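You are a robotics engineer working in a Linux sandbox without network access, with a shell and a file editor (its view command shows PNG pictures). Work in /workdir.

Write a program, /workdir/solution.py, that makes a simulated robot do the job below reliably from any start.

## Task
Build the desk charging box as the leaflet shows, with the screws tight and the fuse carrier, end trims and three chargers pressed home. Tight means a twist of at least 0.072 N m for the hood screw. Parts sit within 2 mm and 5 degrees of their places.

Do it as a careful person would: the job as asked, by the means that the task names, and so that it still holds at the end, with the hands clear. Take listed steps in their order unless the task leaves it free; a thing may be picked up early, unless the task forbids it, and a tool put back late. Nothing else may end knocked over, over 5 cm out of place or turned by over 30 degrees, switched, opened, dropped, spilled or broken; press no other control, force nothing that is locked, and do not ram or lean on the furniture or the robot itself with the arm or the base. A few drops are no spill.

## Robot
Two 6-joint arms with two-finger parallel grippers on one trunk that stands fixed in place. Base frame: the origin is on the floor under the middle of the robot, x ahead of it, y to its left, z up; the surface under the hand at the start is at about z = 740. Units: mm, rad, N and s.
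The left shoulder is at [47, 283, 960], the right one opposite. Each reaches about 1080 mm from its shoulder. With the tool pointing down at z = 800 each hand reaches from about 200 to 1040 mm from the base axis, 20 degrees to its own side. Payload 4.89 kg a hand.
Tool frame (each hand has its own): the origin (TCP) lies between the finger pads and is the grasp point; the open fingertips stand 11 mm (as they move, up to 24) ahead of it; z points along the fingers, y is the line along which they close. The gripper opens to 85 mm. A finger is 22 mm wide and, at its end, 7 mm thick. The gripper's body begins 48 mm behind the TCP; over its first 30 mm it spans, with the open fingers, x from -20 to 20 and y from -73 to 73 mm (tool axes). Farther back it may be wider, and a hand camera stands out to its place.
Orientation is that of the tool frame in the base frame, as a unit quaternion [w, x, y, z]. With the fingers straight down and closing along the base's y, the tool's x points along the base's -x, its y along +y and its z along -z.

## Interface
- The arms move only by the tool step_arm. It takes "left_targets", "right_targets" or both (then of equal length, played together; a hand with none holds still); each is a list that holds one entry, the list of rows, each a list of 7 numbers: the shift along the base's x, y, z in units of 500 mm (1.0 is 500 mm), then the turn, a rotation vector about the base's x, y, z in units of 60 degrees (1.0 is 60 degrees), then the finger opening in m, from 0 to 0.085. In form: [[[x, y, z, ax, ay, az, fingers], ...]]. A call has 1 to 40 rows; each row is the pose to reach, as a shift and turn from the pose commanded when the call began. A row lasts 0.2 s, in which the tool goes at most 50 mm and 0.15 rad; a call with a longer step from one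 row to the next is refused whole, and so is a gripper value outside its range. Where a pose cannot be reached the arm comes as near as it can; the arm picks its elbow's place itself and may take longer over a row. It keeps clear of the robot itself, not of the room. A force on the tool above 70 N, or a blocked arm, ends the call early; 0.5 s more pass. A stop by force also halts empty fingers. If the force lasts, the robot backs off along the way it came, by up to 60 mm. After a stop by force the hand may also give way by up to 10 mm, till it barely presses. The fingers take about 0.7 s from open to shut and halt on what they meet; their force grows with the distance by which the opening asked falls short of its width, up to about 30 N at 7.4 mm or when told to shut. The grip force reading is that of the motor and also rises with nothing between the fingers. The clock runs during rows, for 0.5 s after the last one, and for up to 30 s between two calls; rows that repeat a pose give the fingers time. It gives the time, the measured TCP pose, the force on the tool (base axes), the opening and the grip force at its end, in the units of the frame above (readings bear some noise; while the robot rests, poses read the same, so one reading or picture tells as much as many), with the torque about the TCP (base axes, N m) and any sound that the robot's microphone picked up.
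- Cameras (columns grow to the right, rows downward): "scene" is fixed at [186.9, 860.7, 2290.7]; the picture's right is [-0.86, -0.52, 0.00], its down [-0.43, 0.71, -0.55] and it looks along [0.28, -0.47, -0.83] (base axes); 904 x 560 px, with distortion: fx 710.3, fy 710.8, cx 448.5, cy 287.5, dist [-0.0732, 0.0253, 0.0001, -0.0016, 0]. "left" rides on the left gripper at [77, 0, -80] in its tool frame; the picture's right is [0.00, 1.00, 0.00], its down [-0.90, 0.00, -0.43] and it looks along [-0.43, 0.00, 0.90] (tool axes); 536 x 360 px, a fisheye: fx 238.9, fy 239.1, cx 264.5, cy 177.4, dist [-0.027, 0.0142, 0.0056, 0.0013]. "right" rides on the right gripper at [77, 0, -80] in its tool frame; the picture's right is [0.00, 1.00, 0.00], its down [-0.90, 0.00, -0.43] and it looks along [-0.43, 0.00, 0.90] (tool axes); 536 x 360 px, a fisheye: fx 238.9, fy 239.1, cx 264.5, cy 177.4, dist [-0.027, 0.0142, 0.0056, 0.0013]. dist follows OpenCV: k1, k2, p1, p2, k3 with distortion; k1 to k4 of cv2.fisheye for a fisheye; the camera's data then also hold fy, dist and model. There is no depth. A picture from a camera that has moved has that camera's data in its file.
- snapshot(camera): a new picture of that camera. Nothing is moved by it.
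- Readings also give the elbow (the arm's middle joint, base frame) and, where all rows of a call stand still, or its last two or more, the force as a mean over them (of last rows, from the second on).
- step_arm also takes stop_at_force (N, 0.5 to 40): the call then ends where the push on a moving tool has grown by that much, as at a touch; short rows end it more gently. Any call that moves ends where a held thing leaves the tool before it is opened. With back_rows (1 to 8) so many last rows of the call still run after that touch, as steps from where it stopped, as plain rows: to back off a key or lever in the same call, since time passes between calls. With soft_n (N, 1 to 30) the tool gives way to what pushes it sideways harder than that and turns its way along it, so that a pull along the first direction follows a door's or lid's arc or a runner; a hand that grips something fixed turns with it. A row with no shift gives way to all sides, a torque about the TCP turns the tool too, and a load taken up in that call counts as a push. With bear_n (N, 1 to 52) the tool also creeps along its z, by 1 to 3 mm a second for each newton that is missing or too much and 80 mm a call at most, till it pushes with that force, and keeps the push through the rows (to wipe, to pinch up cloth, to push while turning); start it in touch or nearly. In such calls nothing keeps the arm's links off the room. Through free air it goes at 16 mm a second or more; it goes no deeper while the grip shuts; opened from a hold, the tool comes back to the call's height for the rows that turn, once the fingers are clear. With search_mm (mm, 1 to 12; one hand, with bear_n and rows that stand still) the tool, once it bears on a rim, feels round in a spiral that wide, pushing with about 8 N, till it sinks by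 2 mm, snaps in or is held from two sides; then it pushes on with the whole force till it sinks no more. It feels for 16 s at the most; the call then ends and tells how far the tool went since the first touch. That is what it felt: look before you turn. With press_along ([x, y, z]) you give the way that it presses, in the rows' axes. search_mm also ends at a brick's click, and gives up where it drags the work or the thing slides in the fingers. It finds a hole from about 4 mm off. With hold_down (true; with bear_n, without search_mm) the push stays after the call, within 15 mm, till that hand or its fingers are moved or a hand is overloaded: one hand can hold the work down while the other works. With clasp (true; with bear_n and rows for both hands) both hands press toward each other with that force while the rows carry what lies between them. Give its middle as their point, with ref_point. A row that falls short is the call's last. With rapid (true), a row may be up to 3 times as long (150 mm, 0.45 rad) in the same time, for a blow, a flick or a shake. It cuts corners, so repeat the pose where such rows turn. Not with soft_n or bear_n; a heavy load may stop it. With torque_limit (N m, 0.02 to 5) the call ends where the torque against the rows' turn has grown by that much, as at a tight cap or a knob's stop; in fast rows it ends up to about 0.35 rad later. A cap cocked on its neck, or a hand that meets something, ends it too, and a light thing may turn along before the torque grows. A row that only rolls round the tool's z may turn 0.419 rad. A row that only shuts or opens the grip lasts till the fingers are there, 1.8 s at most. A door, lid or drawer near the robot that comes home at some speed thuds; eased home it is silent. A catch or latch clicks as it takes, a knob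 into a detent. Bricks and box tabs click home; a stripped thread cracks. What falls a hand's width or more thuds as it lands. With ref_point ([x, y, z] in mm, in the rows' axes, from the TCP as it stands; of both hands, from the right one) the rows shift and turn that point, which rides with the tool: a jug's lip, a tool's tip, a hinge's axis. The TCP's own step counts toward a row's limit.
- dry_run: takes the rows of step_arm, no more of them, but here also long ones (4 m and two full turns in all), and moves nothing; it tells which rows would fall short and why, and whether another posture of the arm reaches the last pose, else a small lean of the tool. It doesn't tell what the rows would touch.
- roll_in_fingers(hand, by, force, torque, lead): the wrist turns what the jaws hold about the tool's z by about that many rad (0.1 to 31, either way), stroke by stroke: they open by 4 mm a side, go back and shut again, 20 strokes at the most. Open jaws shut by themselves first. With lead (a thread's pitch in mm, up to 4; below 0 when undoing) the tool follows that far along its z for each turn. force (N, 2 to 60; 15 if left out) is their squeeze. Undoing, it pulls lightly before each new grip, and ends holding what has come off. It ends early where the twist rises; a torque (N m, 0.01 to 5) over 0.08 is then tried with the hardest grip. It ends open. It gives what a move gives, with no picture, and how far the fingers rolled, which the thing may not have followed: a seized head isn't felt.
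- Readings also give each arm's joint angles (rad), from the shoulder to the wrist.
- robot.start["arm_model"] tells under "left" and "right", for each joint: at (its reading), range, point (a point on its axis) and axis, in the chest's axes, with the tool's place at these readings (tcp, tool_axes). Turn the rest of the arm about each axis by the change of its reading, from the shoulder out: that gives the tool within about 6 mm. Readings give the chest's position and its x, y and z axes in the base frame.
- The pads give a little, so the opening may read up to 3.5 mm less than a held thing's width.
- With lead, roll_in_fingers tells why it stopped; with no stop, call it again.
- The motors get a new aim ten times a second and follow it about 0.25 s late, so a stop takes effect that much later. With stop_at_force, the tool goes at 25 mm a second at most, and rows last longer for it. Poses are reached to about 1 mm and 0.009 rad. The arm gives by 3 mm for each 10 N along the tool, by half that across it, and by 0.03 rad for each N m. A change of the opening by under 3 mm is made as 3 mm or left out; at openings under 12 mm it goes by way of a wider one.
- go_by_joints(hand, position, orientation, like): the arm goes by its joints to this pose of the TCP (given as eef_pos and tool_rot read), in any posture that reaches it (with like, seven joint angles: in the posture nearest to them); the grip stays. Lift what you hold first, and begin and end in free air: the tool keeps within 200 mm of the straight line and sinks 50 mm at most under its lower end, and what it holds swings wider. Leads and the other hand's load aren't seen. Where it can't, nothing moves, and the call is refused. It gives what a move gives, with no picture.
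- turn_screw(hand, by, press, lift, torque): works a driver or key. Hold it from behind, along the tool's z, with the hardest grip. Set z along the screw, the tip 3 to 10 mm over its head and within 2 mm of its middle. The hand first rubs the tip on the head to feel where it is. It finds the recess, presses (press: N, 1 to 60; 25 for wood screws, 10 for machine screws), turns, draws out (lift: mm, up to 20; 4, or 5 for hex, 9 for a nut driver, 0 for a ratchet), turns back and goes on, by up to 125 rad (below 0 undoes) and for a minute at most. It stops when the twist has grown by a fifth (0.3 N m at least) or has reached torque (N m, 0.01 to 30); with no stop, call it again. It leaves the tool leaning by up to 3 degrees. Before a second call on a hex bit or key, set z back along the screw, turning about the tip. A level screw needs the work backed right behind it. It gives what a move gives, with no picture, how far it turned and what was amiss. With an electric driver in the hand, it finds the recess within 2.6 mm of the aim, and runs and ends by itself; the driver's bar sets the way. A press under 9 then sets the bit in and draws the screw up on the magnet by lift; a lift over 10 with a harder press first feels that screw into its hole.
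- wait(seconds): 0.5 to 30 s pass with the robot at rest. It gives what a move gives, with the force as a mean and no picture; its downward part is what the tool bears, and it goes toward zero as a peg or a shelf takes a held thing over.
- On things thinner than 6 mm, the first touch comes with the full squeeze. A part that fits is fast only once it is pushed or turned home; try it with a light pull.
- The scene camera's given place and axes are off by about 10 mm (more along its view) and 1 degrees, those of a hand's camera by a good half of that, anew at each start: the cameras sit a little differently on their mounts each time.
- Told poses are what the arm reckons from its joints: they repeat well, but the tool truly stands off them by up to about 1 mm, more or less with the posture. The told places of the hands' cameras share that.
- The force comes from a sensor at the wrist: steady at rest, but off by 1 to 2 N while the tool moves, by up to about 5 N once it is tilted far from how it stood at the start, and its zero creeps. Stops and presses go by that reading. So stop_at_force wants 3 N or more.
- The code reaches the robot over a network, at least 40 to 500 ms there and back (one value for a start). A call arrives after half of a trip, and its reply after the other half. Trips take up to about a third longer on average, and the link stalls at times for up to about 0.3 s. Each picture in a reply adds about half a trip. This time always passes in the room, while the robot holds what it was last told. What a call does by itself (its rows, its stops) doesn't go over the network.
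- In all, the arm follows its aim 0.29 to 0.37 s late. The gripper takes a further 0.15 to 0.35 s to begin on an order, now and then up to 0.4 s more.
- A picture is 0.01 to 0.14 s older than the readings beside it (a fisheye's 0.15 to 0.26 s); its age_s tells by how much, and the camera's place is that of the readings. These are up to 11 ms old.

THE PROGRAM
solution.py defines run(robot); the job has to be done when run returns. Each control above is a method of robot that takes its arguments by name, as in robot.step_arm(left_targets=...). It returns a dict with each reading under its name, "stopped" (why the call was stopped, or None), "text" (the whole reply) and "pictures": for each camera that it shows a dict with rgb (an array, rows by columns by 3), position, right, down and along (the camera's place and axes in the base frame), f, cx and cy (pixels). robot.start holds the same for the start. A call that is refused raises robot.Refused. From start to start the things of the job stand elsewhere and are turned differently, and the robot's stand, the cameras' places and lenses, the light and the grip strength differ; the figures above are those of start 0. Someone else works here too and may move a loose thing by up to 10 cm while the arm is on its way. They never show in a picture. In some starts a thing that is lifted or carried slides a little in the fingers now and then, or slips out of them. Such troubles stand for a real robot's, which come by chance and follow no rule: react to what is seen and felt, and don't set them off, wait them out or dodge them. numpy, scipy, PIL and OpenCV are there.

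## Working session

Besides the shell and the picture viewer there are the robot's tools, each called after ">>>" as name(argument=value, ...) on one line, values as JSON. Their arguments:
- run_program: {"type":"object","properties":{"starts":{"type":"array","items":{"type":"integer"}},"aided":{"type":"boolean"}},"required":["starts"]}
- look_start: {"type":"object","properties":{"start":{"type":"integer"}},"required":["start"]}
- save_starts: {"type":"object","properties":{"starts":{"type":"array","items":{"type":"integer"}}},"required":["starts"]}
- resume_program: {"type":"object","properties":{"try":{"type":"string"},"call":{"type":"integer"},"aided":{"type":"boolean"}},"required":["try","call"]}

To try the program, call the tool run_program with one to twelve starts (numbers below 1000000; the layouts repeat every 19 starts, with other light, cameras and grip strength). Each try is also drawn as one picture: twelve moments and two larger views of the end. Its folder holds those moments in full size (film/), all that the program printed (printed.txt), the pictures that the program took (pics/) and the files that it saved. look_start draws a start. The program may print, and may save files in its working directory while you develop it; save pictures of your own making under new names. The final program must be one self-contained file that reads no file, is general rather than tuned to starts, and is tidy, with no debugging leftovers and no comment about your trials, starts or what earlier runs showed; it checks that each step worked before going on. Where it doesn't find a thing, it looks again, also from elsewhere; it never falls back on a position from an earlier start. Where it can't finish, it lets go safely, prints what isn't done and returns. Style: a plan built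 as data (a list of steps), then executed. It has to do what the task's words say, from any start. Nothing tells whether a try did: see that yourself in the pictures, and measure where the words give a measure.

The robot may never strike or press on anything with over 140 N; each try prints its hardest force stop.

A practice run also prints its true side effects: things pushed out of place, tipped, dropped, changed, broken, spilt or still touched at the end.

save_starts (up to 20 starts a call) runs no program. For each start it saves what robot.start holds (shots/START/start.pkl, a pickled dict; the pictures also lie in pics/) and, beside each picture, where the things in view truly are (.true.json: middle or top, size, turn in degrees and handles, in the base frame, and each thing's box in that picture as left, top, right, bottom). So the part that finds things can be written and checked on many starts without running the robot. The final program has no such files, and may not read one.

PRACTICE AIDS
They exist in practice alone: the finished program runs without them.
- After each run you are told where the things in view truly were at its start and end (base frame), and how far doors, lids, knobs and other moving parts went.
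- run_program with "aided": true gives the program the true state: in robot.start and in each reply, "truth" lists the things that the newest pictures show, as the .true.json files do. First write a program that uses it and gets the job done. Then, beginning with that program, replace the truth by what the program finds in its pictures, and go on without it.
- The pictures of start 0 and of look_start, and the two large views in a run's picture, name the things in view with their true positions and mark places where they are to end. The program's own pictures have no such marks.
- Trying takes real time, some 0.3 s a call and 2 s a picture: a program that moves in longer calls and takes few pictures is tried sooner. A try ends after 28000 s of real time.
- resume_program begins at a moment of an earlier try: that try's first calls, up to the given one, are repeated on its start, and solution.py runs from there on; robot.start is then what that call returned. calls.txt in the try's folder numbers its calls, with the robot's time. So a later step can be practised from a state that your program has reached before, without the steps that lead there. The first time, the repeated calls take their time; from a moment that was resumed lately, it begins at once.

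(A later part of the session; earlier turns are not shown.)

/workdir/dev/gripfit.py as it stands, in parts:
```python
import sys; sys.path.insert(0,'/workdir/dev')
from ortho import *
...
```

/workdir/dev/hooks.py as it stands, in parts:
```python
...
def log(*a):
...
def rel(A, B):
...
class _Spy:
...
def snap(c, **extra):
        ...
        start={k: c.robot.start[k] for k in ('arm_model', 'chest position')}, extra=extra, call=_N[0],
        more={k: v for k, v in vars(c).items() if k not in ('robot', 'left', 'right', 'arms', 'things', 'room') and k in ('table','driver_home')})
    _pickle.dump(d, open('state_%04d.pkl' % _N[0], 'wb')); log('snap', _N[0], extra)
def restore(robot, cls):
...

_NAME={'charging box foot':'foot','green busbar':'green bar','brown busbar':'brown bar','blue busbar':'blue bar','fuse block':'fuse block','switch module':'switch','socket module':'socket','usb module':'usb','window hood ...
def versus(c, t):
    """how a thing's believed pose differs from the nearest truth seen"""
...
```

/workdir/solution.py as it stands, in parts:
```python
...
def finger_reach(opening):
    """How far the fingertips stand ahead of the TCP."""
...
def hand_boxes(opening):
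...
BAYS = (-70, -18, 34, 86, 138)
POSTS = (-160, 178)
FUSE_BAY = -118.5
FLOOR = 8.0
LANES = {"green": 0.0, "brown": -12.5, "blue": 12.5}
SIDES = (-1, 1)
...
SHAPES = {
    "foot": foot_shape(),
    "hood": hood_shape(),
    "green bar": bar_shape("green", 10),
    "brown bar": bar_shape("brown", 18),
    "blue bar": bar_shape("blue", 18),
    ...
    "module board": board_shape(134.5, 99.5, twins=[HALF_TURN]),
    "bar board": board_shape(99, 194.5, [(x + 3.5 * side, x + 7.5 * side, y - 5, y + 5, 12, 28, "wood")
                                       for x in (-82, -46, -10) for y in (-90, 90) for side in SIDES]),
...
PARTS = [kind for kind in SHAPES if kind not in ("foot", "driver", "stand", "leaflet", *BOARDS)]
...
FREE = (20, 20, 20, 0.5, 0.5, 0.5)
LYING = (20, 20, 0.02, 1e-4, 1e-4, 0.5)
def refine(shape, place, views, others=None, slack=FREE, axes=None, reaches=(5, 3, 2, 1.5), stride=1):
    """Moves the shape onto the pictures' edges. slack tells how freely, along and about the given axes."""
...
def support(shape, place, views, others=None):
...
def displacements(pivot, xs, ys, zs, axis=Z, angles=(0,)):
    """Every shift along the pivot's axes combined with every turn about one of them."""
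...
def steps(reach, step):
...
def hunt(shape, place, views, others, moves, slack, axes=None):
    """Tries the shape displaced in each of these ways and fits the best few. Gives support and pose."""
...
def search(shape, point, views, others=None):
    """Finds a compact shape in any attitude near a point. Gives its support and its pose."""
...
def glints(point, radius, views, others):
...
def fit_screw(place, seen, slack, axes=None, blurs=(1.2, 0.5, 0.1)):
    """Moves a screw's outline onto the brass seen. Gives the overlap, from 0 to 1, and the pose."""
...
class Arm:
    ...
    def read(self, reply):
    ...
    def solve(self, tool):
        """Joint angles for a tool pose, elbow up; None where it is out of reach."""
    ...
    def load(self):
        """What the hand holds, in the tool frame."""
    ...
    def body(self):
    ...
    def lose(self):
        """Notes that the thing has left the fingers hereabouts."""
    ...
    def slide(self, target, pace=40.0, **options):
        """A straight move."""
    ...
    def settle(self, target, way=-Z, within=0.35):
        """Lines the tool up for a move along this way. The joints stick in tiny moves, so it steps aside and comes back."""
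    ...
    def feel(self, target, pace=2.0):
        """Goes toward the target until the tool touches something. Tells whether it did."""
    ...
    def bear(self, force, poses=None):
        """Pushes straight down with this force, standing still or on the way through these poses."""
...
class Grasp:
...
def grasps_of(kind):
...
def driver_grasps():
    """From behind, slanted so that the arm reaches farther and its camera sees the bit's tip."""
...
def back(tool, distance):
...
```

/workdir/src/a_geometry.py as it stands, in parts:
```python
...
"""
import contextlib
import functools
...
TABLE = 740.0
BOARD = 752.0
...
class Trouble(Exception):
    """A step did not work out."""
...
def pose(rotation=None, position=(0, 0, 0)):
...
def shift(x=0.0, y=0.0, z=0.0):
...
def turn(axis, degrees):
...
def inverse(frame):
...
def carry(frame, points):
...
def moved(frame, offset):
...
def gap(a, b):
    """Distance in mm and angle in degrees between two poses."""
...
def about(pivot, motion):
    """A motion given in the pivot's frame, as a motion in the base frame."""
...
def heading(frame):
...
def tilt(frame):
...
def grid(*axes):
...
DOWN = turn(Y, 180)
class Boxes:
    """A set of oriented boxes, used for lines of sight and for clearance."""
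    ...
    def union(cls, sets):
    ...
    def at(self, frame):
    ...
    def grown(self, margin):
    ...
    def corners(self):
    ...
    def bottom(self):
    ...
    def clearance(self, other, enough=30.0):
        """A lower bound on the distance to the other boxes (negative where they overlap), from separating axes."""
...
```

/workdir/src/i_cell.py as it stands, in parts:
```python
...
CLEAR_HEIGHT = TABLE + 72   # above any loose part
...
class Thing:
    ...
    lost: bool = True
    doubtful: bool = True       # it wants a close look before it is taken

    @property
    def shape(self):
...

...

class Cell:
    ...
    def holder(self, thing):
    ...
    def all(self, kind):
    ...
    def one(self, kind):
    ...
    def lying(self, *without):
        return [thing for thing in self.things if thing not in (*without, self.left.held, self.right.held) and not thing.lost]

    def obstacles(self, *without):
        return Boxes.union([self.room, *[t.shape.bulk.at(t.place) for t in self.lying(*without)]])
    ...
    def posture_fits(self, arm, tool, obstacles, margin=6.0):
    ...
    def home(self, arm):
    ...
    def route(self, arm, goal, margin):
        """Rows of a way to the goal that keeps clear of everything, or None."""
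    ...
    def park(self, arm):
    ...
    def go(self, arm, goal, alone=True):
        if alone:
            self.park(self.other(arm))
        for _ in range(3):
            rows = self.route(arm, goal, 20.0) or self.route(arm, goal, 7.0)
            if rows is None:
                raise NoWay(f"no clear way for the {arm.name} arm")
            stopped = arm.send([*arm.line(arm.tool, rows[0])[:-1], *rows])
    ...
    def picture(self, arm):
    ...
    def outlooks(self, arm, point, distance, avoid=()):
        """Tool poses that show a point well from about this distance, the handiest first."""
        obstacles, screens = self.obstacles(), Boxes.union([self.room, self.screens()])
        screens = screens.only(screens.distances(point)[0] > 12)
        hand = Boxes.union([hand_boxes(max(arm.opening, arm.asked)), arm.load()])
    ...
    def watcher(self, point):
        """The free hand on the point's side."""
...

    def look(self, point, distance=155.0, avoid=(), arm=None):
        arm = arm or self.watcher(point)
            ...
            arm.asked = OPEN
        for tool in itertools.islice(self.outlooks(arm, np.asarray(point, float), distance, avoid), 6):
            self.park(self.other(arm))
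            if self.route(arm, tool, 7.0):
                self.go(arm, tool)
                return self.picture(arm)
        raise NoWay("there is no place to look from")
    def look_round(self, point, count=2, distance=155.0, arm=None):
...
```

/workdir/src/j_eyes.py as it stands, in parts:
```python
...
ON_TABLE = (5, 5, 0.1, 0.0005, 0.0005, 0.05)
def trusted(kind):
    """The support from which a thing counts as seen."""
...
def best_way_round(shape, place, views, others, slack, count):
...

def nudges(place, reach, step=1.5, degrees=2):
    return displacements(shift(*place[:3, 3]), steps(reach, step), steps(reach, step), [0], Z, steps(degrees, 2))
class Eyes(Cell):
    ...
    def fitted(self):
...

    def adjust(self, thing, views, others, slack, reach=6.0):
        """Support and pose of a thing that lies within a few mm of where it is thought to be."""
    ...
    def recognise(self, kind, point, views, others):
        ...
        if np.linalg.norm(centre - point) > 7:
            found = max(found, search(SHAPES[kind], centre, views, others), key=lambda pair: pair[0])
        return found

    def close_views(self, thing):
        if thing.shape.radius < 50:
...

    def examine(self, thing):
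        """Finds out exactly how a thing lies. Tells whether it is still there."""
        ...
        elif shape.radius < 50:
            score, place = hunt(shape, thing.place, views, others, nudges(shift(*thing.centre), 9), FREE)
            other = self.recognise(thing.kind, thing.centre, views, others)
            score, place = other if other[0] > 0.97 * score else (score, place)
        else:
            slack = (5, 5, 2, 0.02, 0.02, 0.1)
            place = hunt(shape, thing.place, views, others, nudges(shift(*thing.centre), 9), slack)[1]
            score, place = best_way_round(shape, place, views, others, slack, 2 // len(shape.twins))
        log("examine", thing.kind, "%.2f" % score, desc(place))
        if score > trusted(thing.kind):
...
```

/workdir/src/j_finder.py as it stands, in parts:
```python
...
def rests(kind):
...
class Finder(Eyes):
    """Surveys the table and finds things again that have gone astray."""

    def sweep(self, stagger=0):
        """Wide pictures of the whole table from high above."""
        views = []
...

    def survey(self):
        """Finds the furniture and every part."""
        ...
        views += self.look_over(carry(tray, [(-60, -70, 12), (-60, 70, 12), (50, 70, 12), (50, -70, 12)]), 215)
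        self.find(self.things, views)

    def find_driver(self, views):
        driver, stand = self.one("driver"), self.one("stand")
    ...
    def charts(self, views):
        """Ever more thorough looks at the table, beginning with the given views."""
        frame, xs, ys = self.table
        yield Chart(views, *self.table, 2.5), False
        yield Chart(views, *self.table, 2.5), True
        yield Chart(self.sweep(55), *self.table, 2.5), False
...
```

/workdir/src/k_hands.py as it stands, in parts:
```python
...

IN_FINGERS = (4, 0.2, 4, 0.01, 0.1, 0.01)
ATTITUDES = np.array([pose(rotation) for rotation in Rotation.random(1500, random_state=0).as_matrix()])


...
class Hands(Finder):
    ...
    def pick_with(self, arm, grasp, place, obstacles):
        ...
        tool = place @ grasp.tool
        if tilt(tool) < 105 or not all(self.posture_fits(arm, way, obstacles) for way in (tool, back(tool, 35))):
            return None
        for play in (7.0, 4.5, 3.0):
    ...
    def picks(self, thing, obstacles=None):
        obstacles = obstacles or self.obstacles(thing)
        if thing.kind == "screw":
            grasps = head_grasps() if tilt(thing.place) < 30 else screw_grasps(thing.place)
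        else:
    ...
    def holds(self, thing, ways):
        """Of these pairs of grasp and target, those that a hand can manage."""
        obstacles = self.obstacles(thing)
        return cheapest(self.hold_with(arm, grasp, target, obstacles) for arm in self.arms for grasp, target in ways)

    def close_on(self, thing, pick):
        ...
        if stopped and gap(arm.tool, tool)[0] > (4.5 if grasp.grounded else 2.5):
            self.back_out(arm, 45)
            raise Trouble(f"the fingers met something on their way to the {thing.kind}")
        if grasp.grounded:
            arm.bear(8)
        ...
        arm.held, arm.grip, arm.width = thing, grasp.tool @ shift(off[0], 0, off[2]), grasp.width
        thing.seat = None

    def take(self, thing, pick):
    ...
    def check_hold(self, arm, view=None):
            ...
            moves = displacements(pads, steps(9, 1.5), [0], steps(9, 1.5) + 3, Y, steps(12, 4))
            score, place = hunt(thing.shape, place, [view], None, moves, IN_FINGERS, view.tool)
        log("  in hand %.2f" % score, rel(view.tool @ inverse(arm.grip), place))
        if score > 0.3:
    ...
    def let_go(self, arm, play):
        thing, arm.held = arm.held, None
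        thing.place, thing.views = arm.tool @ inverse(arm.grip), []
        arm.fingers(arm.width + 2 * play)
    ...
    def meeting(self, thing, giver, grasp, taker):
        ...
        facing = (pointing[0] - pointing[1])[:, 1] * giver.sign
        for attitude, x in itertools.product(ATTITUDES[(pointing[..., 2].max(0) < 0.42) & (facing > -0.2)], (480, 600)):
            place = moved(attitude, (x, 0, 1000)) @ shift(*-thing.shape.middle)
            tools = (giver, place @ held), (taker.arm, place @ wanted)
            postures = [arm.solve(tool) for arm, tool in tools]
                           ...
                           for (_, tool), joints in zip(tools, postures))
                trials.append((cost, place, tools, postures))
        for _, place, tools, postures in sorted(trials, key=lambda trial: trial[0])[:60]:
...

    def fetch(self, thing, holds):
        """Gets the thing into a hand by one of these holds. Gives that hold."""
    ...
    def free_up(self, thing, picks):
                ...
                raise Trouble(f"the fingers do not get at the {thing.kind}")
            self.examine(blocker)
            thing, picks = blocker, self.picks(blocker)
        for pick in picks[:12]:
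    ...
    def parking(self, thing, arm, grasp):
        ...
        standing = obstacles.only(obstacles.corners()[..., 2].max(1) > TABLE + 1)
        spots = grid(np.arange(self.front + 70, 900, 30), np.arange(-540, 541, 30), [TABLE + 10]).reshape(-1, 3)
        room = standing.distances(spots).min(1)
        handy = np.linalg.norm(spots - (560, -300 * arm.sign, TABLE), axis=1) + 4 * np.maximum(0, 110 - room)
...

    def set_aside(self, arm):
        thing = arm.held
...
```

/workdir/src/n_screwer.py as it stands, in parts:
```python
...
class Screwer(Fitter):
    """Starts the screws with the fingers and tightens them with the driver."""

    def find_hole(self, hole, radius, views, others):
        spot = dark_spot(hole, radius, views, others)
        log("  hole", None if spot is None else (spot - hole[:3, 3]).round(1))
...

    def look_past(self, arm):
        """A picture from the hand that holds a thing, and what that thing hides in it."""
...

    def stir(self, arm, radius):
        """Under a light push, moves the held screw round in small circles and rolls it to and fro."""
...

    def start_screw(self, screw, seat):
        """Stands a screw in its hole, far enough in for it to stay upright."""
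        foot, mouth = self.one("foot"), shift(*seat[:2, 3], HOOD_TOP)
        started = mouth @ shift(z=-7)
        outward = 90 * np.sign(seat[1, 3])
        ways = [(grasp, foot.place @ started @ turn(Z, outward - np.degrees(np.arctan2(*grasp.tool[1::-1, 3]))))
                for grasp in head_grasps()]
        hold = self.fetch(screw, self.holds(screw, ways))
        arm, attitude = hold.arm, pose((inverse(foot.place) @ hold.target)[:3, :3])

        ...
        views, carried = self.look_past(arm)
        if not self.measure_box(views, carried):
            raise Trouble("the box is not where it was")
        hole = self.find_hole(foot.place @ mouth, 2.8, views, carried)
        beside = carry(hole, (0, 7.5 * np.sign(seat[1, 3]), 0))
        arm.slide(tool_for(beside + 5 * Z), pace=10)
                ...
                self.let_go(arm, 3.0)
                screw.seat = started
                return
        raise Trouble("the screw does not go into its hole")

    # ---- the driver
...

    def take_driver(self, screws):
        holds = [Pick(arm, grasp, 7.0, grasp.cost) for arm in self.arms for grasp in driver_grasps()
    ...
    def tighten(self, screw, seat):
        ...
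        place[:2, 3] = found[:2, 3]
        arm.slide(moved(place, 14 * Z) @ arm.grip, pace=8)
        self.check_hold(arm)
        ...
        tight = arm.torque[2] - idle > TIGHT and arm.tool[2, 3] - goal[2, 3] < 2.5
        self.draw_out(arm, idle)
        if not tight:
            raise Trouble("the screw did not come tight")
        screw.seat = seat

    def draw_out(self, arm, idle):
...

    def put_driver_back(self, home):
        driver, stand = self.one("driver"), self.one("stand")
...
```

```bash
cd /workdir; python3 - <<'E'
def edit(p, *pairs):
    s=open(p).read()
    for a,b in pairs:
        if isinstance(a,tuple):
            i=s.index(a[0]); j=s.index(a[1],i) if a[1] else len(s); s=s[:i]+b+s[j:]
        else:
            assert s.count(a)>=1,(p,a); s=s.replace(a,b)
    open(p,'w').write(s)
open('dev/ed.py','w').write('''def edit(p, *pairs):
    p='/workdir/'+p; s=open(p).read()
    for a,b in pairs:
        if isinstance(a,tuple):
            i=s.index(a[0]); j=s.index(a[1],i+1) if a[1] else len(s); s=s[:i]+b+s[j:]
        else:
            assert s.count(a)>=1,(p,a); s=s.replace(a,b)
    open(p,'w').write(s)
''')
edit('src/i_cell.py',
("    doubtful: bool = True       # it wants a close look before it is taken\n","    doubtful: bool = True       # it wants a close look before it is taken\n    fast: bool = False          # it is pressed home, or screwed tight\n"),
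("        return [thing for thing in self.things if thing not in (*without, self.left.held, self.right.held) and not thing.lost]\n",
"""        return [thing for thing in self.things if thing not in (*without, self.left.held, self.right.held)
                and not thing.lost and not (thing.seat is not None and self.one("foot").lost)]
"""))
edit('src/j_eyes.py',
("""            found = max(found, search(SHAPES[kind], centre, views, others), key=lambda pair: pair[0])
        return found
""","""            found = max(found, search(SHAPES[kind], centre, views, others), key=lambda pair: pair[0])
        return at_rest(SHAPES[kind], *found, views, others)
"""),
("""def nudges(""",'''def at_rest(shape, score, place, views, others):
    """Lays a shape that is nearly level quite flat, if the views show it about as well that way."""
    up = place[:3, abs(place[2, :3]).argmax()]
    up = up * np.sign(up[2])
    if up[2] < np.cos(0.14):
        return score, place
    level = about(shift(*carry(place, shape.middle)), pose(Rotation.from_rotvec(np.cross(up, Z)).as_matrix())) @ place
    sinks = [ground - shape.bulk.at(level).bottom() for ground in (TABLE, BOARD)]
    trials = [(moved(level, sink * Z), LYING) for sink in sinks if abs(sink) < 1.6] + [(level, (5, 5, 5, 1e-4, 1e-4, 0.5))]
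    for trial, slack in trials:
        trial = refine(shape, trial, views, others, slack, reaches=(3, 2, 1.5))
        if support(shape, trial, views, others) > 0.92 * score:
            return support(shape, trial, views, others), trial
    return score, place


def nudges('''),
("""        if thing.kind == "screw":
            score, place = self.recognise(""","""        if thing.kind == "foot":
            thing.doubtful = not self.measure_box(views)
            return not thing.doubtful
        if thing.kind == "screw":
            score, place = self.recognise("""),
("""            score, place = hunt(shape, thing.place, views, others, nudges(shift(*thing.centre), 9), FREE)
            other = self.recognise(thing.kind, thing.centre, views, others)
            score, place = other if other[0] > 0.97 * score else (score, place)
""","""            kept = hunt(shape, thing.place, views, others, nudges(shift(*thing.centre), 9), FREE)
            score, place = max(self.recognise(thing.kind, thing.centre, views, others), at_rest(shape, *kept, views, others),
                               key=lambda pair: pair[0])
"""),
("""            score, place = best_way_round(shape, place, views, others, slack, 2 // len(shape.twins))
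""","""            score, place = at_rest(shape, *best_way_round(shape, place, views, others, slack, 2 // len(shape.twins)), views, others)
"""),
("""    def adjust(self""",'''    def see_box(self, views, others=None):
        if not self.measure_box(views, others):
            self.one("foot").doubtful = True
            raise Trouble("the box does not show where it was")

    def adjust(self'''))
edit('src/k_hands.py',
("""        if tilt(tool) < 105 or not all(self.posture_fits(arm, way, obstacles) for way in (tool, back(tool, 35))):
""","""        if tilt(tool) < 105 or not all(self.posture_fits(arm, way, obstacles) for way in (tool, back(tool, 35), moved(tool, 20 * Z))):
"""),
("""        thing.seat = None
""","""        thing.seat, thing.fast = None, False
"""),
("""            self.back_out(arm, 45)
            raise Trouble(f"the fingers met""","""            self.back_out(arm, 45)
            thing.doubtful = True
            raise Trouble(f"the fingers met"""),
("""            self.back_out(arm, 45)
            raise Trouble(f"the fingers did not""","""            self.back_out(arm, 45)
            thing.doubtful = True
            raise Trouble(f"the fingers did not"""),
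("""            score, place = hunt(thing.shape, place, [view], None, moves, IN_FINGERS, view.tool)
""","""            firm = refine(thing.shape, place, [view], None, HELD_FIRMLY, view.tool, (4, 3, 2, 1.5))
            score, place = hunt(thing.shape, place, [view], None, moves, IN_FINGERS, view.tool)
            log("  firm %.2f free %.2f" % (support(thing.shape, firm, [view]), score), rel(firm, place))
            if score < 1.12 * support(thing.shape, firm, [view]) + 0.02:
                score, place = support(thing.shape, firm, [view]), firm
"""),
("IN_FINGERS = (4, 0.2, 4, 0.01, 0.1, 0.01)\n","IN_FINGERS = (4, 0.2, 4, 0.01, 0.1, 0.01)\nHELD_FIRMLY = (2, 0.1, 0.03, 0.004, 0.002, 0.004)\n"),
("thing.place, thing.views = arm.tool @ inverse(arm.grip), []","thing.place, thing.doubtful = arm.tool @ inverse(arm.grip), True"),
("""        for attitude, x in itertools.product(ATTITUDES[(pointing[..., 2].max(0) < 0.42) & (facing > -0.2)], (480, 600)):
            place = moved(attitude, (x, 0, 1000)) @ shift(*-thing.shape.middle)
""","""        front = carry(self.table[0], (self.table[1][0], 0, 0))[0]
        spots = (front + 170, 0, 930), (front + 170, 0, 1010), (min(front + 280, 640), 0, 1000)
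        for attitude, spot in itertools.product(ATTITUDES[(pointing[..., 2].max(0) < 0.42) & (facing > -0.2)], spots):
            place = moved(attitude, spot) @ shift(*-thing.shape.middle)
"""),
("trials.append((cost, place, tools, postures))","trials.append((cost + spot[2] / 500, place, tools, postures))"),
(("    def fetch(self, thing, holds):","            obstacles = self.obstacles(thing)\n            direct"),'''    def present_hold(self, arm, target):
        """The way to set the held thing down at the target as it now sits in the fingers, or None."""
        return self.hold_with(arm, Grasp(arm.grip, arm.width, 0.0), target, self.obstacles(arm.held))

    def fetch(self, thing, holds):
        """Gets the thing into a hand by one of these holds. Gives that hold."""
        if not holds:
            raise Trouble(f"no hand has room to set the {thing.kind} in its place")
        arm = self.holder(thing)
        if arm is not None and self.troubles < 2:
            for hold in holds:
                if hold.arm is arm and max(gap(hold.grasp.tool, arm.grip)) < 10 and self.present_hold(arm, hold.target):
                    return hold
        self.free_hands()
        for _ in range(4):
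            self.locate(thing)
'''),
("            self.examine(blocker)\n","            self.locate(blocker)\n"),
("""        spots = grid(np.arange(self.front + 70, 900, 30), np.arange(-540, 541, 30), [TABLE + 10]).reshape(-1, 3)
""","""        frame, xs, ys = self.table
        spots = carry(frame, grid(np.arange(xs[0] + 70, xs[1], 30), np.arange(ys[0] + 50, ys[1] - 70, 30), [TABLE + 10]).reshape(-1, 3))
"""),
("""    def set_aside(self, arm):""","""    def free_hands(self):
        for arm in self.arms:
            if arm.held is not None:
                self.set_aside(arm)

    def set_aside(self, arm):"""))
E
cat > src/m_fitter.py <<'E'


# ---------------------------------------------------------------- putting parts in their places

class Fitter(Hands):
    """Sets parts on the foot and presses them home."""

    def seated(self, step):
        """The part that sits in this step's seat, or None."""
        return next((thing for thing in self.fitted() if thing.kind == step.kind and np.allclose(thing.seat[:2, 3], step.seat[:2])), None)

    def choose(self, kind):
        """The loose part of this kind that is best taken next: one in a hand, one that lies on the box, or the freest."""
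        def order(thing):
            if self.holder(thing):
                return -2000.0
            bulk = thing.shape.bulk.at(thing.place)
            if bulk.clearance(self.box_shape().bulk.at(self.one("foot").place)) < 10:
                return -1000.0
            askew = min(tilt(thing.place), 20)
            return askew + min([pick.cost for pick in self.picks(thing)], default=100) + 30 * self.troubles * self.rng.random()

        loose = [thing for thing in self.all(kind) if thing.seat is None]
        return min(loose, key=order) if len(loose) > 1 else loose[0]

    def seat_place(self, seat, mate, views, carried):
        """Where a seat is, going by the whole box and then by the part that takes the new one."""
        self.see_box(views, carried)
        if mate is None:
            return self.one("foot").place @ seat
        others = Boxes.union([self.screens(mate), carried])
        place = refine(mate.shape, mate.place, views, others, (1, 1, 0.1, 0.001, 0.001, 0.01), reaches=(2, 1.5))
        log("  mate", rel(mate.place, place))
        return place @ inverse(mate.seat) @ seat

    def look_past(self, arm):
        """A picture from the hand that holds a thing, and what that thing hides in it."""
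        view = self.picture(arm)
        self.check_hold(arm, view)
        return [view], arm.held.shape.boxes.at(view.tool @ inverse(arm.grip)).grown(0.5)

    def second_opinion(self, arm):
        """Has the other hand look at how the held part sits in the fingers, and at the box under it."""
        thing, other = arm.held, self.other(arm)
        thing.place = arm.tool @ inverse(arm.grip)
        ends = [carry(thing.place, thing.shape.middle + side * 0.8 * thing.shape.high[0] * X) for side in SIDES]
        end, views = min(ends, key=lambda point: np.linalg.norm(point - other.base)), []
        with contextlib.suppress(NoWay):
            for _ in range(2):
                views.append(self.look(end, 190, [view.eye for view in views], other, alone=False))
        if views:
            before = self.one("foot").place
            self.measure_box(views, thing.shape.boxes.at(thing.place))
            bias = before @ inverse(self.one("foot").place)
            moves = displacements(arm.tool, steps(12, 1.5), [0], steps(9, 1.5), Y, steps(6, 2))
            score, place = hunt(thing.shape, inverse(bias) @ thing.place, views, self.screens(), moves, IN_FINGERS, arm.tool)
            self.place_box(before)
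            log("  second opinion %.2f" % score, rel(thing.place, bias @ place))
            if score > trusted(thing.kind):
                arm.grip = inverse(bias @ place) @ arm.tool
        self.go(other, self.home(other), alone=False)

    def aim(self, arm, seat, mate, height):
        """Brings the held part to this height over its seat. Gives the tool's pose for the seat."""
        for attempt in range(4):
            target = self.seat_place(seat, mate, *self.look_past(arm))
            if self.present_hold(arm, target) is None and not self.roomy(arm, target):
                raise Trouble(f"the {arm.held.kind} has slid too far in the fingers")
            over = moved(target @ arm.grip, height * Z)
            distance = gap(arm.tool, over)[0]
            if distance > 8:
                arm.slide(moved(over, (arm.tool[2, 3] - over[2, 3]) * Z), pace=15)
            arm.settle(over)
            if attempt and distance < 1.5:
                break
        return target @ arm.grip

    def roomy(self, arm, target):
        tool = target @ arm.grip
        return arm.solve(tool) is not None and hand_boxes(arm.width + 3).at(tool).clearance(self.obstacles()) > -0.5

    def jiggle(self, arm, radius):
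        """Under a light push, moves the held part round in small circles so that it can drop into its seat."""
        angles = np.linspace(0, 4 * np.pi, 17)
        arm.bear(5, [moved(arm.tool, radius * min(1, a / 3) * np.array([np.cos(a), np.sin(a), 0])) for a in angles] + [arm.tool] * 2)

    def lower(self, arm, goal, entered):
        """Lowers the held part until it rests. Gives how far it stands above its seat."""
        arm.feel(moved(goal, -4 * Z))
        log("  touch", (arm.tool - goal)[:3, 3].round(1))
        arm.bear(8)
        log("  bear", (arm.tool - goal)[:3, 3].round(1), arm.force)
        for radius in (1.0, 2.0):
            if arm.tool[2, 3] - goal[2, 3] > entered:
                self.jiggle(arm, radius)
                log("  jiggled", (arm.tool - goal)[:3, 3].round(1), arm.force)
        return arm.tool[2, 3] - goal[2, 3]

    def fit(self, step):
        """Takes a part and sets it in its seat; a push fit is pushed in as far as the grip allows."""
        foot, thing, seat = self.one("foot"), self.choose(step.kind), shift(*step.seat)
        self.locate(foot)
        mate = min((t for t in self.fitted() if t.kind == step.mate), key=lambda t: abs(t.seat[0, 3] - seat[0, 3]), default=None)
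        ways = [(grasp, foot.place @ seat @ twin) for grasp in grasps_of(thing.kind) if grasp.slant < 31
                for twin in thing.shape.twins]
        before = foot.place
        hold = self.fetch(thing, self.holds(thing, ways))
        arm, turned = hold.arm, inverse(before) @ hold.target
        hover = max(step.depth + 22, self.box_shape().high[2] + 10 - seat[2, 3])
        self.go(arm, moved(foot.place @ turned @ arm.grip, hover * Z))
        entered = step.depth - 2 if step.push_fit else 1.5
        for attempt in range(3):
            goal = self.aim(arm, turned, mate, step.depth + 3)
            height = self.lower(arm, goal, entered)
            if height < entered or (attempt == 2 and height < 5):
                break
            arm.slide(moved(goal, hover * Z), pace=10)
            if attempt == 2:
                raise Trouble(f"the {thing.kind} does not go into its seat")
            self.second_opinion(arm)
        for force in (16, 24) if step.push_fit else ():
            arm.bear(force)
            log("  bear", force, (arm.tool - goal)[:3, 3].round(1), arm.force)
        self.let_go(arm, hold.play)
        self.check_seat(thing, seat, arm, step.depth - 2 if step.push_fit else 0.0)

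    def check_seat(self, thing, seat, arm, proud):
        """Looks whether a part that was let go sits in its seat, or at most this much above it."""
        foot, shape = self.one("foot"), thing.shape
        thing.place = foot.place @ seat
        views = self.close_views(thing, arm)
        self.measure_box(views, shape.boxes.at(thing.place))
        meant, others = foot.place @ seat, self.screens(thing)
        moves = displacements(meant, steps(3, 1.5), steps(3, 1.5), np.arange(0, proud + 8, 1.5))
        score, thing.place = hunt(shape, meant, views, others, moves, (2, 2, 3, 0.02, 0.03, 0.03), meant)
        off = carry(inverse(meant) @ thing.place, shape.boxes.corners()) - shape.boxes.corners()
        log("SEAT", thing.kind, "%.2f at seat %.2f" % (score, support(shape, meant, views, others)), rel(meant, thing.place))
        if score < 0.7 * trusted(thing.kind) or abs(off[..., :2]).max() > 3 or off[..., 2].max() > proud + 3:
            raise Trouble(f"the {thing.kind} does not sit in its seat")
        thing.seat, thing.place, thing.doubtful = seat, meant, False

    def press(self, step):
        """Presses on a part's top with the shut fingers until the top stands where it belongs."""
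        thing, foot = self.seated(step), self.one("foot")
        self.free_hands()
        self.locate(foot)
        top = thing.seat @ shift(z=thing.shape.high[2])
        ways = [Grasp(turn(Z, yaw) @ turn(Y, lean) @ shift(z=finger_reach(0)) @ DOWN, 0.0, 0.0) for yaw in range(0, 360, 90) for lean in (0,)]
        holds = cheapest(self.hold_with(arm, way, moved(foot.place @ top, 2 * Z), self.obstacles(thing)) for arm in self.arms for way in ways)
        if not holds:
            raise Trouble(f"no hand gets at the {thing.kind} to press it")
        hold = min(holds, key=lambda hold: hold.cost + gap(hold.arm.tool, hold.target)[0] / 500)
        arm, arm.asked = hold.arm, 0.0
        self.go(arm, moved(foot.place @ top @ hold.grasp.tool, (step.depth + 15) * Z))
        self.see_box([self.picture(arm)])
        tool = foot.place @ top @ hold.grasp.tool
        arm.slide(moved(tool, (step.depth + 2) * Z), pace=10)
        for force in (38, 50):
            arm.feel(moved(tool, -4 * Z), pace=3)
            log("  press touch", (arm.tool - tool)[:3, 3].round(1))
            arm.bear(force, [arm.tool] * 15)
            log("  pressed", (arm.tool - tool)[:3, 3].round(1), arm.force)
            arm.slide(moved(tool, max(5, arm.tool[2, 3] - tool[2, 3] + 4) * Z), pace=5)
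            touched = arm.feel(moved(tool, -4 * Z), pace=1.5)
            height = arm.tool[2, 3] - tool[2, 3]
            log("PRESSED", thing.kind, touched, "%.1f" % height)
            thing.fast = touched and height < 1.0
            if thing.fast:
                break
        self.back_out(arm, 40)
        if not thing.fast:
            thing.seat, thing.doubtful = None, True
            raise Trouble(f"the {thing.kind} does not go home")
E
python3 - <<'E'
import sys; sys.path.insert(0,'/workdir/dev')
from ed import edit
edit('src/i_cell.py',
("""    def look(self, point, distance=155.0, avoid=(), arm=None):""","""    def look(self, point, distance=155.0, avoid=(), arm=None, alone=True):"""),
("""        for tool in itertools.islice(self.outlooks(arm, np.asarray(point, float), distance, avoid), 6):
            self.park(self.other(arm))
            if self.route(arm, tool, 7.0):
                self.go(arm, tool)
""","""        if alone:
            self.park(self.other(arm))
        for tool in itertools.islice(self.outlooks(arm, np.asarray(point, float), distance, avoid), 6):
            if self.route(arm, tool, 7.0):
                self.go(arm, tool, alone)
"""),
("""        obstacles, screens = self.obstacles(), Boxes.union([self.room, self.screens()])
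""","""        obstacles = Boxes.union([self.obstacles(), self.other(arm).body().grown(10)])
        screens = Boxes.union([self.room, self.screens(), self.other(arm).body()])
"""))
edit('src/j_eyes.py',
(("    def close_views(self, thing):","    def examine("),'''    def close_views(self, thing, arm=None):
        if thing.shape.radius < 80:
            return self.look_round(thing.centre, 2, 125 if thing.kind == "screw" else 115 + 1.1 * thing.shape.radius, arm)
        if thing.kind == "driver":
            return self.look_round(carry(thing.place, 130 * Z), 2, 230, arm)
        ends = [carry(thing.place, thing.shape.middle + side * 0.6 * thing.shape.high[0] * X) for side in SIDES]
        arm = arm or self.watcher(thing.centre)
        return [self.look(end, 190, (), arm) for end in sorted(ends, key=lambda end: np.linalg.norm(end - arm.tool[:3, 3]))]

'''))
edit('src/n_screwer.py',
(("    def look_past(self, arm):","    def stir("),""),
("""    def start_screw(self, screw, seat):
        \"\"\"Stands a screw in its hole, far enough in for it to stay upright.\"\"\"
        foot, mouth = self.one("foot"), shift(*seat[:2, 3], HOOD_TOP)
        started = mouth @ shift(z=-7)
        outward = 90 * np.sign(seat[1, 3])
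""","""    def start_screw(self, step):
        \"\"\"Stands a screw in its hole, far enough in for it to stay upright.\"\"\"
        foot, screw, mouth = self.one("foot"), self.choose("screw"), shift(*step.seat[:2], HOOD_TOP)
        self.locate(foot)
        started, side, before = mouth @ shift(z=-7), np.sign(step.seat[1]), foot.place
"""),
("turn(Z, outward - np","turn(Z, 90 * side - np"),
("pose((inverse(foot.place) @ hold.target)[:3, :3])","pose((inverse(before) @ hold.target)[:3, :3])"),
("""        if not self.measure_box(views, carried):
            raise Trouble("the box is not where it was")
""","""        self.see_box(views, carried)
"""),
("7.5 * np.sign(seat[1, 3])","7.5 * side"),
("""                screw.seat = started
                return
        raise Trouble("the screw does not go into its hole")
""",'''                screw.place = foot.place @ started
                self.see_screw(screw, self.close_views(screw, arm), Boxes())
                screw.seat, screw.doubtful = started, False
                return
        raise Trouble("the screw does not go into its hole")

    def see_screw(self, screw, views, carried):
        """Where the head of a screw that should stand in its hole is."""
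        seen = glints(carry(screw.place, 13 * Z), 11, views, Boxes.union([carried, self.screens(screw)]))
        score, found = fit_screw(screw.place, seen, (3, 3, 0.01, 1e-3, 1e-3, 1e-3))
        log("HEAD %.2f" % score, rel(screw.place, found))
        if score < 0.6 or gap(screw.place, found)[0] > 3.5:
            screw.seat, screw.doubtful = None, True
            raise Trouble("the screw does not stand in its hole")
        return found[:2, 3]
'''),
(("    def take_driver(self, screws):","        arm.slide(moved(place, 14 * Z) @ arm.grip, pace=8)"),'''    def take_driver(self, screw):
        """Takes the driver with a hold that reaches this screw, and as many of the others as can be."""
        driver = self.one("driver")
        self.locate(driver)
        if self.driver_home is None:
            self.driver_home = turn(Z, heading(inverse(self.one("stand").place) @ driver.place))
        holds = [Pick(arm, grasp, 7.0, grasp.cost + sum(3 * (self.driving(arm, grasp.tool, other) is None) for other in self.all("screw")))
                 for arm in self.arms for grasp in driver_grasps() if self.driving(arm, grasp.tool, screw) is not None]
        return self.fetch(driver, cheapest(holds)).arm

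    def tighten(self, step):
        """Runs a started screw home. The driver starts when it is pushed and clicks when the screw is tight."""
        screw, arm = self.seated(step), self.holder(self.one("driver"))
        self.locate(self.one("foot"))
        if arm is None or self.driving(arm, arm.grip, screw) is None:
            self.free_hands()
            arm = self.take_driver(screw)
        place = self.driving(arm, arm.grip, screw)
        if place is None:
            raise Trouble("the driver does not reach the screw")
        self.go(arm, moved(place, 38 * Z) @ arm.grip)
        views, carried = self.look_past(arm)
        self.see_box(views, carried)
        place[:2, 3] = self.see_screw(screw, views, carried)
'''),
("""        self.draw_out(arm, idle)
        if not tight:
            raise Trouble("the screw did not come tight")
        screw.seat = seat
""","""        screw.seat = shift(*step.seat[:2], np.clip(step.seat[2] + arm.tool[2, 3] - goal[2, 3], step.seat[2], screw.seat[2, 3]))
        self.draw_out(arm, idle)
        self.place_box(self.one("foot").place)
        if not tight:
            raise Trouble("the screw did not come tight")
        screw.seat, screw.fast = shift(*step.seat), True
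"""),
(("    def put_driver_back(self, home):",None),'''    def free_hands(self):
        if self.holder(self.one("driver")):
            self.stow_driver()
        super().free_hands()

    def stow_driver(self, _step=None):
        """Stands the driver in its stand as it stood."""
        driver, stand = self.one("driver"), self.one("stand")
        self.locate(stand)
        arm, depth = self.holder(driver), STAND_TOP - BIT_TIP
        self.go(arm, moved(stand.place @ self.driver_home, (depth + 12) * Z) @ arm.grip)
        views, carried = self.look_past(arm)
        score, place = hunt(stand.shape, stand.place, views, Boxes.union([self.screens(stand), carried]), nudges(stand.place, 9), ON_TABLE)
        log("  stand %.2f" % score, rel(stand.place, place))
        if score < 0.6 * trusted("stand"):
            stand.doubtful = True
            raise Trouble("the stand does not show where it was")
        stand.place = place
        hole = self.find_hole(stand.place @ shift(z=STAND_TOP), 4.0, views, carried)
        goal = hole @ shift(z=-STAND_TOP) @ self.driver_home @ arm.grip
        arm.settle(moved(goal, (depth + 4) * Z))
        arm.feel(moved(goal, -4 * Z), pace=3)
        log("  touch", (arm.tool - goal)[:3, 3].round(1), arm.force)
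        if arm.tool[2, 3] - goal[2, 3] > 6:
            arm.slide(moved(goal, (depth + 12) * Z), pace=10)
            raise Trouble("the driver does not go into its stand")
        self.let_go(arm, 7.0)
        self.locate(driver)
'''),
('''    """Starts the screws with the fingers and tightens them with the driver."""
''','''    """Starts the screws with the fingers and tightens them with the driver."""

    driver_home = None  # the driver's pose in its stand
'''))
edit('src/j_finder.py',("    def survey(self):","    def survey(self, _step=None):"),
("        self.find(self.things, views)\n","        self.find(self.things, views)\n        self.surveyed = True\n"),
('''    """Surveys the table and finds things again that have gone astray."""
''','''    """Surveys the table and finds things again that have gone astray."""

    surveyed = False
'''))
E
cat > src/p_plan.py <<'E'


# ---------------------------------------------------------------- the plan

@dataclass(frozen=True)
class Step:
    action: str
    kind: str = ""
    seat: tuple = None      # the part's place in the foot's frame
    depth: float = 0.0      # how far the part goes in on its way to the seat
    mate: str = ""          # the part that takes it, if that is not the foot
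    push_fit: bool = False

    def __str__(self):
        return " ".join([self.action.replace("_", " "), self.kind]).strip()


def pushed_home(kind, seat, depth, mate):
    return [Step(action, kind, seat, depth, mate, True) for action in ("fit", "press")]


SCREW_SEATS = [(x, 15 * side, HOOD_TOP - SCREW_HOME) for x in POSTS for side in SIDES]
PLAN = [
    Step("survey"),
    *[Step("fit", colour + " bar", (34, lane, FLOOR), 7) for colour, lane in LANES.items()],
    Step("fit", "fuse block", (FUSE_BAY, 0, FLOOR), 7),
    *pushed_home("fuse carrier", (FUSE_BAY, 0, 21.7), 12.3, "fuse block"),
    *[Step("fit", kind, (x, 0, FLOOR), 20) for kind, x in zip(("switch", "socket", "socket", "socket", "usb"), BAYS)],
    Step("fit", "hood", (9.3, 0, FLOOR), 45),
    *[Step("start_screw", "screw", seat) for seat in SCREW_SEATS],
    *[Step("tighten", "screw", seat) for seat in SCREW_SEATS],
    Step("stow_driver"),
    *[step for x in POSTS for step in pushed_home("trim", (x, 0, HOOD_TOP), 7, "hood")],
    *[step for x in BAYS[1:4] for step in pushed_home("charger", (x, 0, 29), 20, "socket")],
]
TRIES = 7


class Builder(Screwer):
    """Works through the plan, always at the first step that is not done."""

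    def is_done(self, step):
        if step.action == "survey":
            return self.surveyed
        if step.action == "stow_driver":
            return self.holder(self.one("driver")) is None
        thing = self.seated(step)
        return thing is not None and (thing.fast or step.action in ("fit", "start_screw"))

    def recover(self):
        """Gets the hands out of the work, and finds what has gone astray."""
        reply = self.robot.wait(seconds=0.5)
        for arm in self.arms:
            arm.read(reply)
            if arm.held is not None and not arm.holds(arm.width):
                arm.lose()
            low = Boxes.union([hand_boxes(arm.opening), arm.load()]).at(arm.tool).bottom()
            if low < CLEAR_HEIGHT + 10:
                self.lift(arm, CLEAR_HEIGHT + 20 - low)
        for thing in self.lying() + [thing for thing in self.things if thing.lost] if self.surveyed else ():
            if thing.lost or (thing.doubtful and thing.kind in PARTS and thing.seat is None and thing.shape.radius < 50):
                self.locate(thing)

    def build(self, plan):
        """Gives the steps that could not be done."""
        failures, shaken = collections.Counter(), False
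        while left := [step for step in plan if not self.is_done(step)]:
            step = left[0]
            self.troubles = failures[step]
            if self.troubles == TRIES:
                break
            try:
                log("STEP", step, step.seat, self.troubles)
                if shaken:
                    self.recover()
                shaken = False
                getattr(self, step.action)(step)
                log_done(self, step)
            except (Trouble, self.robot.Refused) as trouble:
                print(f"{step}: {trouble}")
                log("TROUBLE", step, trouble)
                failures[step], shaken = failures[step] + 1, True
        return left

    def finish(self):
        """Lets go of whatever is still held and takes the hands out of the way."""
        for action in (self.free_hands, self.free_hands, *[functools.partial(self.park, arm) for arm in self.arms]):
            with contextlib.suppress(Trouble, self.robot.Refused):
                action()


def run(robot):
    builder = Builder(robot)
    left = builder.build(PLAN)
    builder.finish()
    print("Not done: " + ", ".join(map(str, left)) if left else "The charging box is built.")
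E
sed -i 's/^import contextlib/import collections\nimport contextlib/' src/a_geometry.py
python3 - <<'E'
import sys; sys.path.insert(0,'/workdir/dev')
from ed import edit
edit('dev/hooks.py',("k in ('table','driver_home')","k in ('table','driver_home','surveyed')"))
E
cat > dev/full.py <<'E'


def log_done(c, step):
    if step.action == 'survey':
        for t in c.things:
            if t.kind in _NAME.values(): log('VS', t.kind, versus(c, t))
    elif step.kind: log('DONE', step, versus(c, c.seated(step)))
    snap(c)
def run(robot):
    robot = _Spy(robot); c = restore(robot, Builder) if _STATE else Builder(robot)
    try:
        left = c.build(PLAN); c.finish(); print('LEFT %d' % len(left) if left else 'BUILT'); log('END', len(left))
    except Exception:
        log(_tb.format_exc()); print(_tb.format_exc()[-300:])
    snap(c)
E
dev/build.sh dev/hooks.py dev/full.py; python3 -m pyflakes solution.py 2>/dev/null | head
```

```text
2703 solution.py
```

```bash
cd /workdir; ls; wc -l src/*.py dev/*.py; cat dev/build.sh; cat dev/lg.sh
```

```text
dev
pics
runs
shots
solution.py
src
start0
   187 src/a_geometry.py
   125 src/b_shape.py
    94 src/c_parts.py
   119 src/d_camera.py
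   369 src/e_fit.py
   105 src/f_screws.py
   118 src/f_tchart.py
   148 src/g_arm.py
   109 src/h_grasps.py
   203 src/i_cell.py
   130 src/j_eyes.py
   185 src/j_finder.py
   290 src/k_hands.py
   173 src/m_fitter.py
   177 src/n_screwer.py
    96 src/p_plan.py
    44 dev/ba.py
    35 dev/camlib.py
    35 dev/col.py
    81 dev/e1.py
    70 dev/e1base.py
    14 dev/e2.py
    30 dev/e3.py
    12 dev/e4.py
     8 dev/ed.py
    15 dev/full.py
    98 dev/gripfit.py
    16 dev/gripscan.py
    60 dev/hooks.py
    87 dev/lib.py
    26 dev/m1.py
    41 dev/m2.py
    33 dev/m3.py
    22 dev/m4.py
    26 dev/ortho.py
    28 dev/parfit.py
    17 dev/sheet.py
     9 dev/t1.py
     5 dev/t2.py
     9 dev/t3.py
    32 dev/t4.py
     7 dev/t5.py
    16 dev/t_search.py
    23 dev/x1.py
    52 dev/x2.py
    11 dev/x3.py
    49 dev/xbase.py
  3639 total
#!/bin/bash
# build.sh [extra dev files... | state.pkl]  -> solution.py
cd /workdir; cat src/*.py > solution.py
for f in "$@"; do
  if [[ $f == *.pkl ]]; then echo "_STATE = '$(base64 -w0 $f)'" >> solution.py; else cat $f >> solution.py; fi
done
python3 -c "import ast;ast.parse(open('/workdir/solution.py').read())" && wc -l solution.py
#!/bin/bash
f=$(ls -d /workdir/runs/$1* | head -1)/log.txt
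grep -v "^\[[0-9]* [0-9]*s\]     \(step_arm\|picture\|wait\|settle\)" $f | cut -c1-${2:-200}
```

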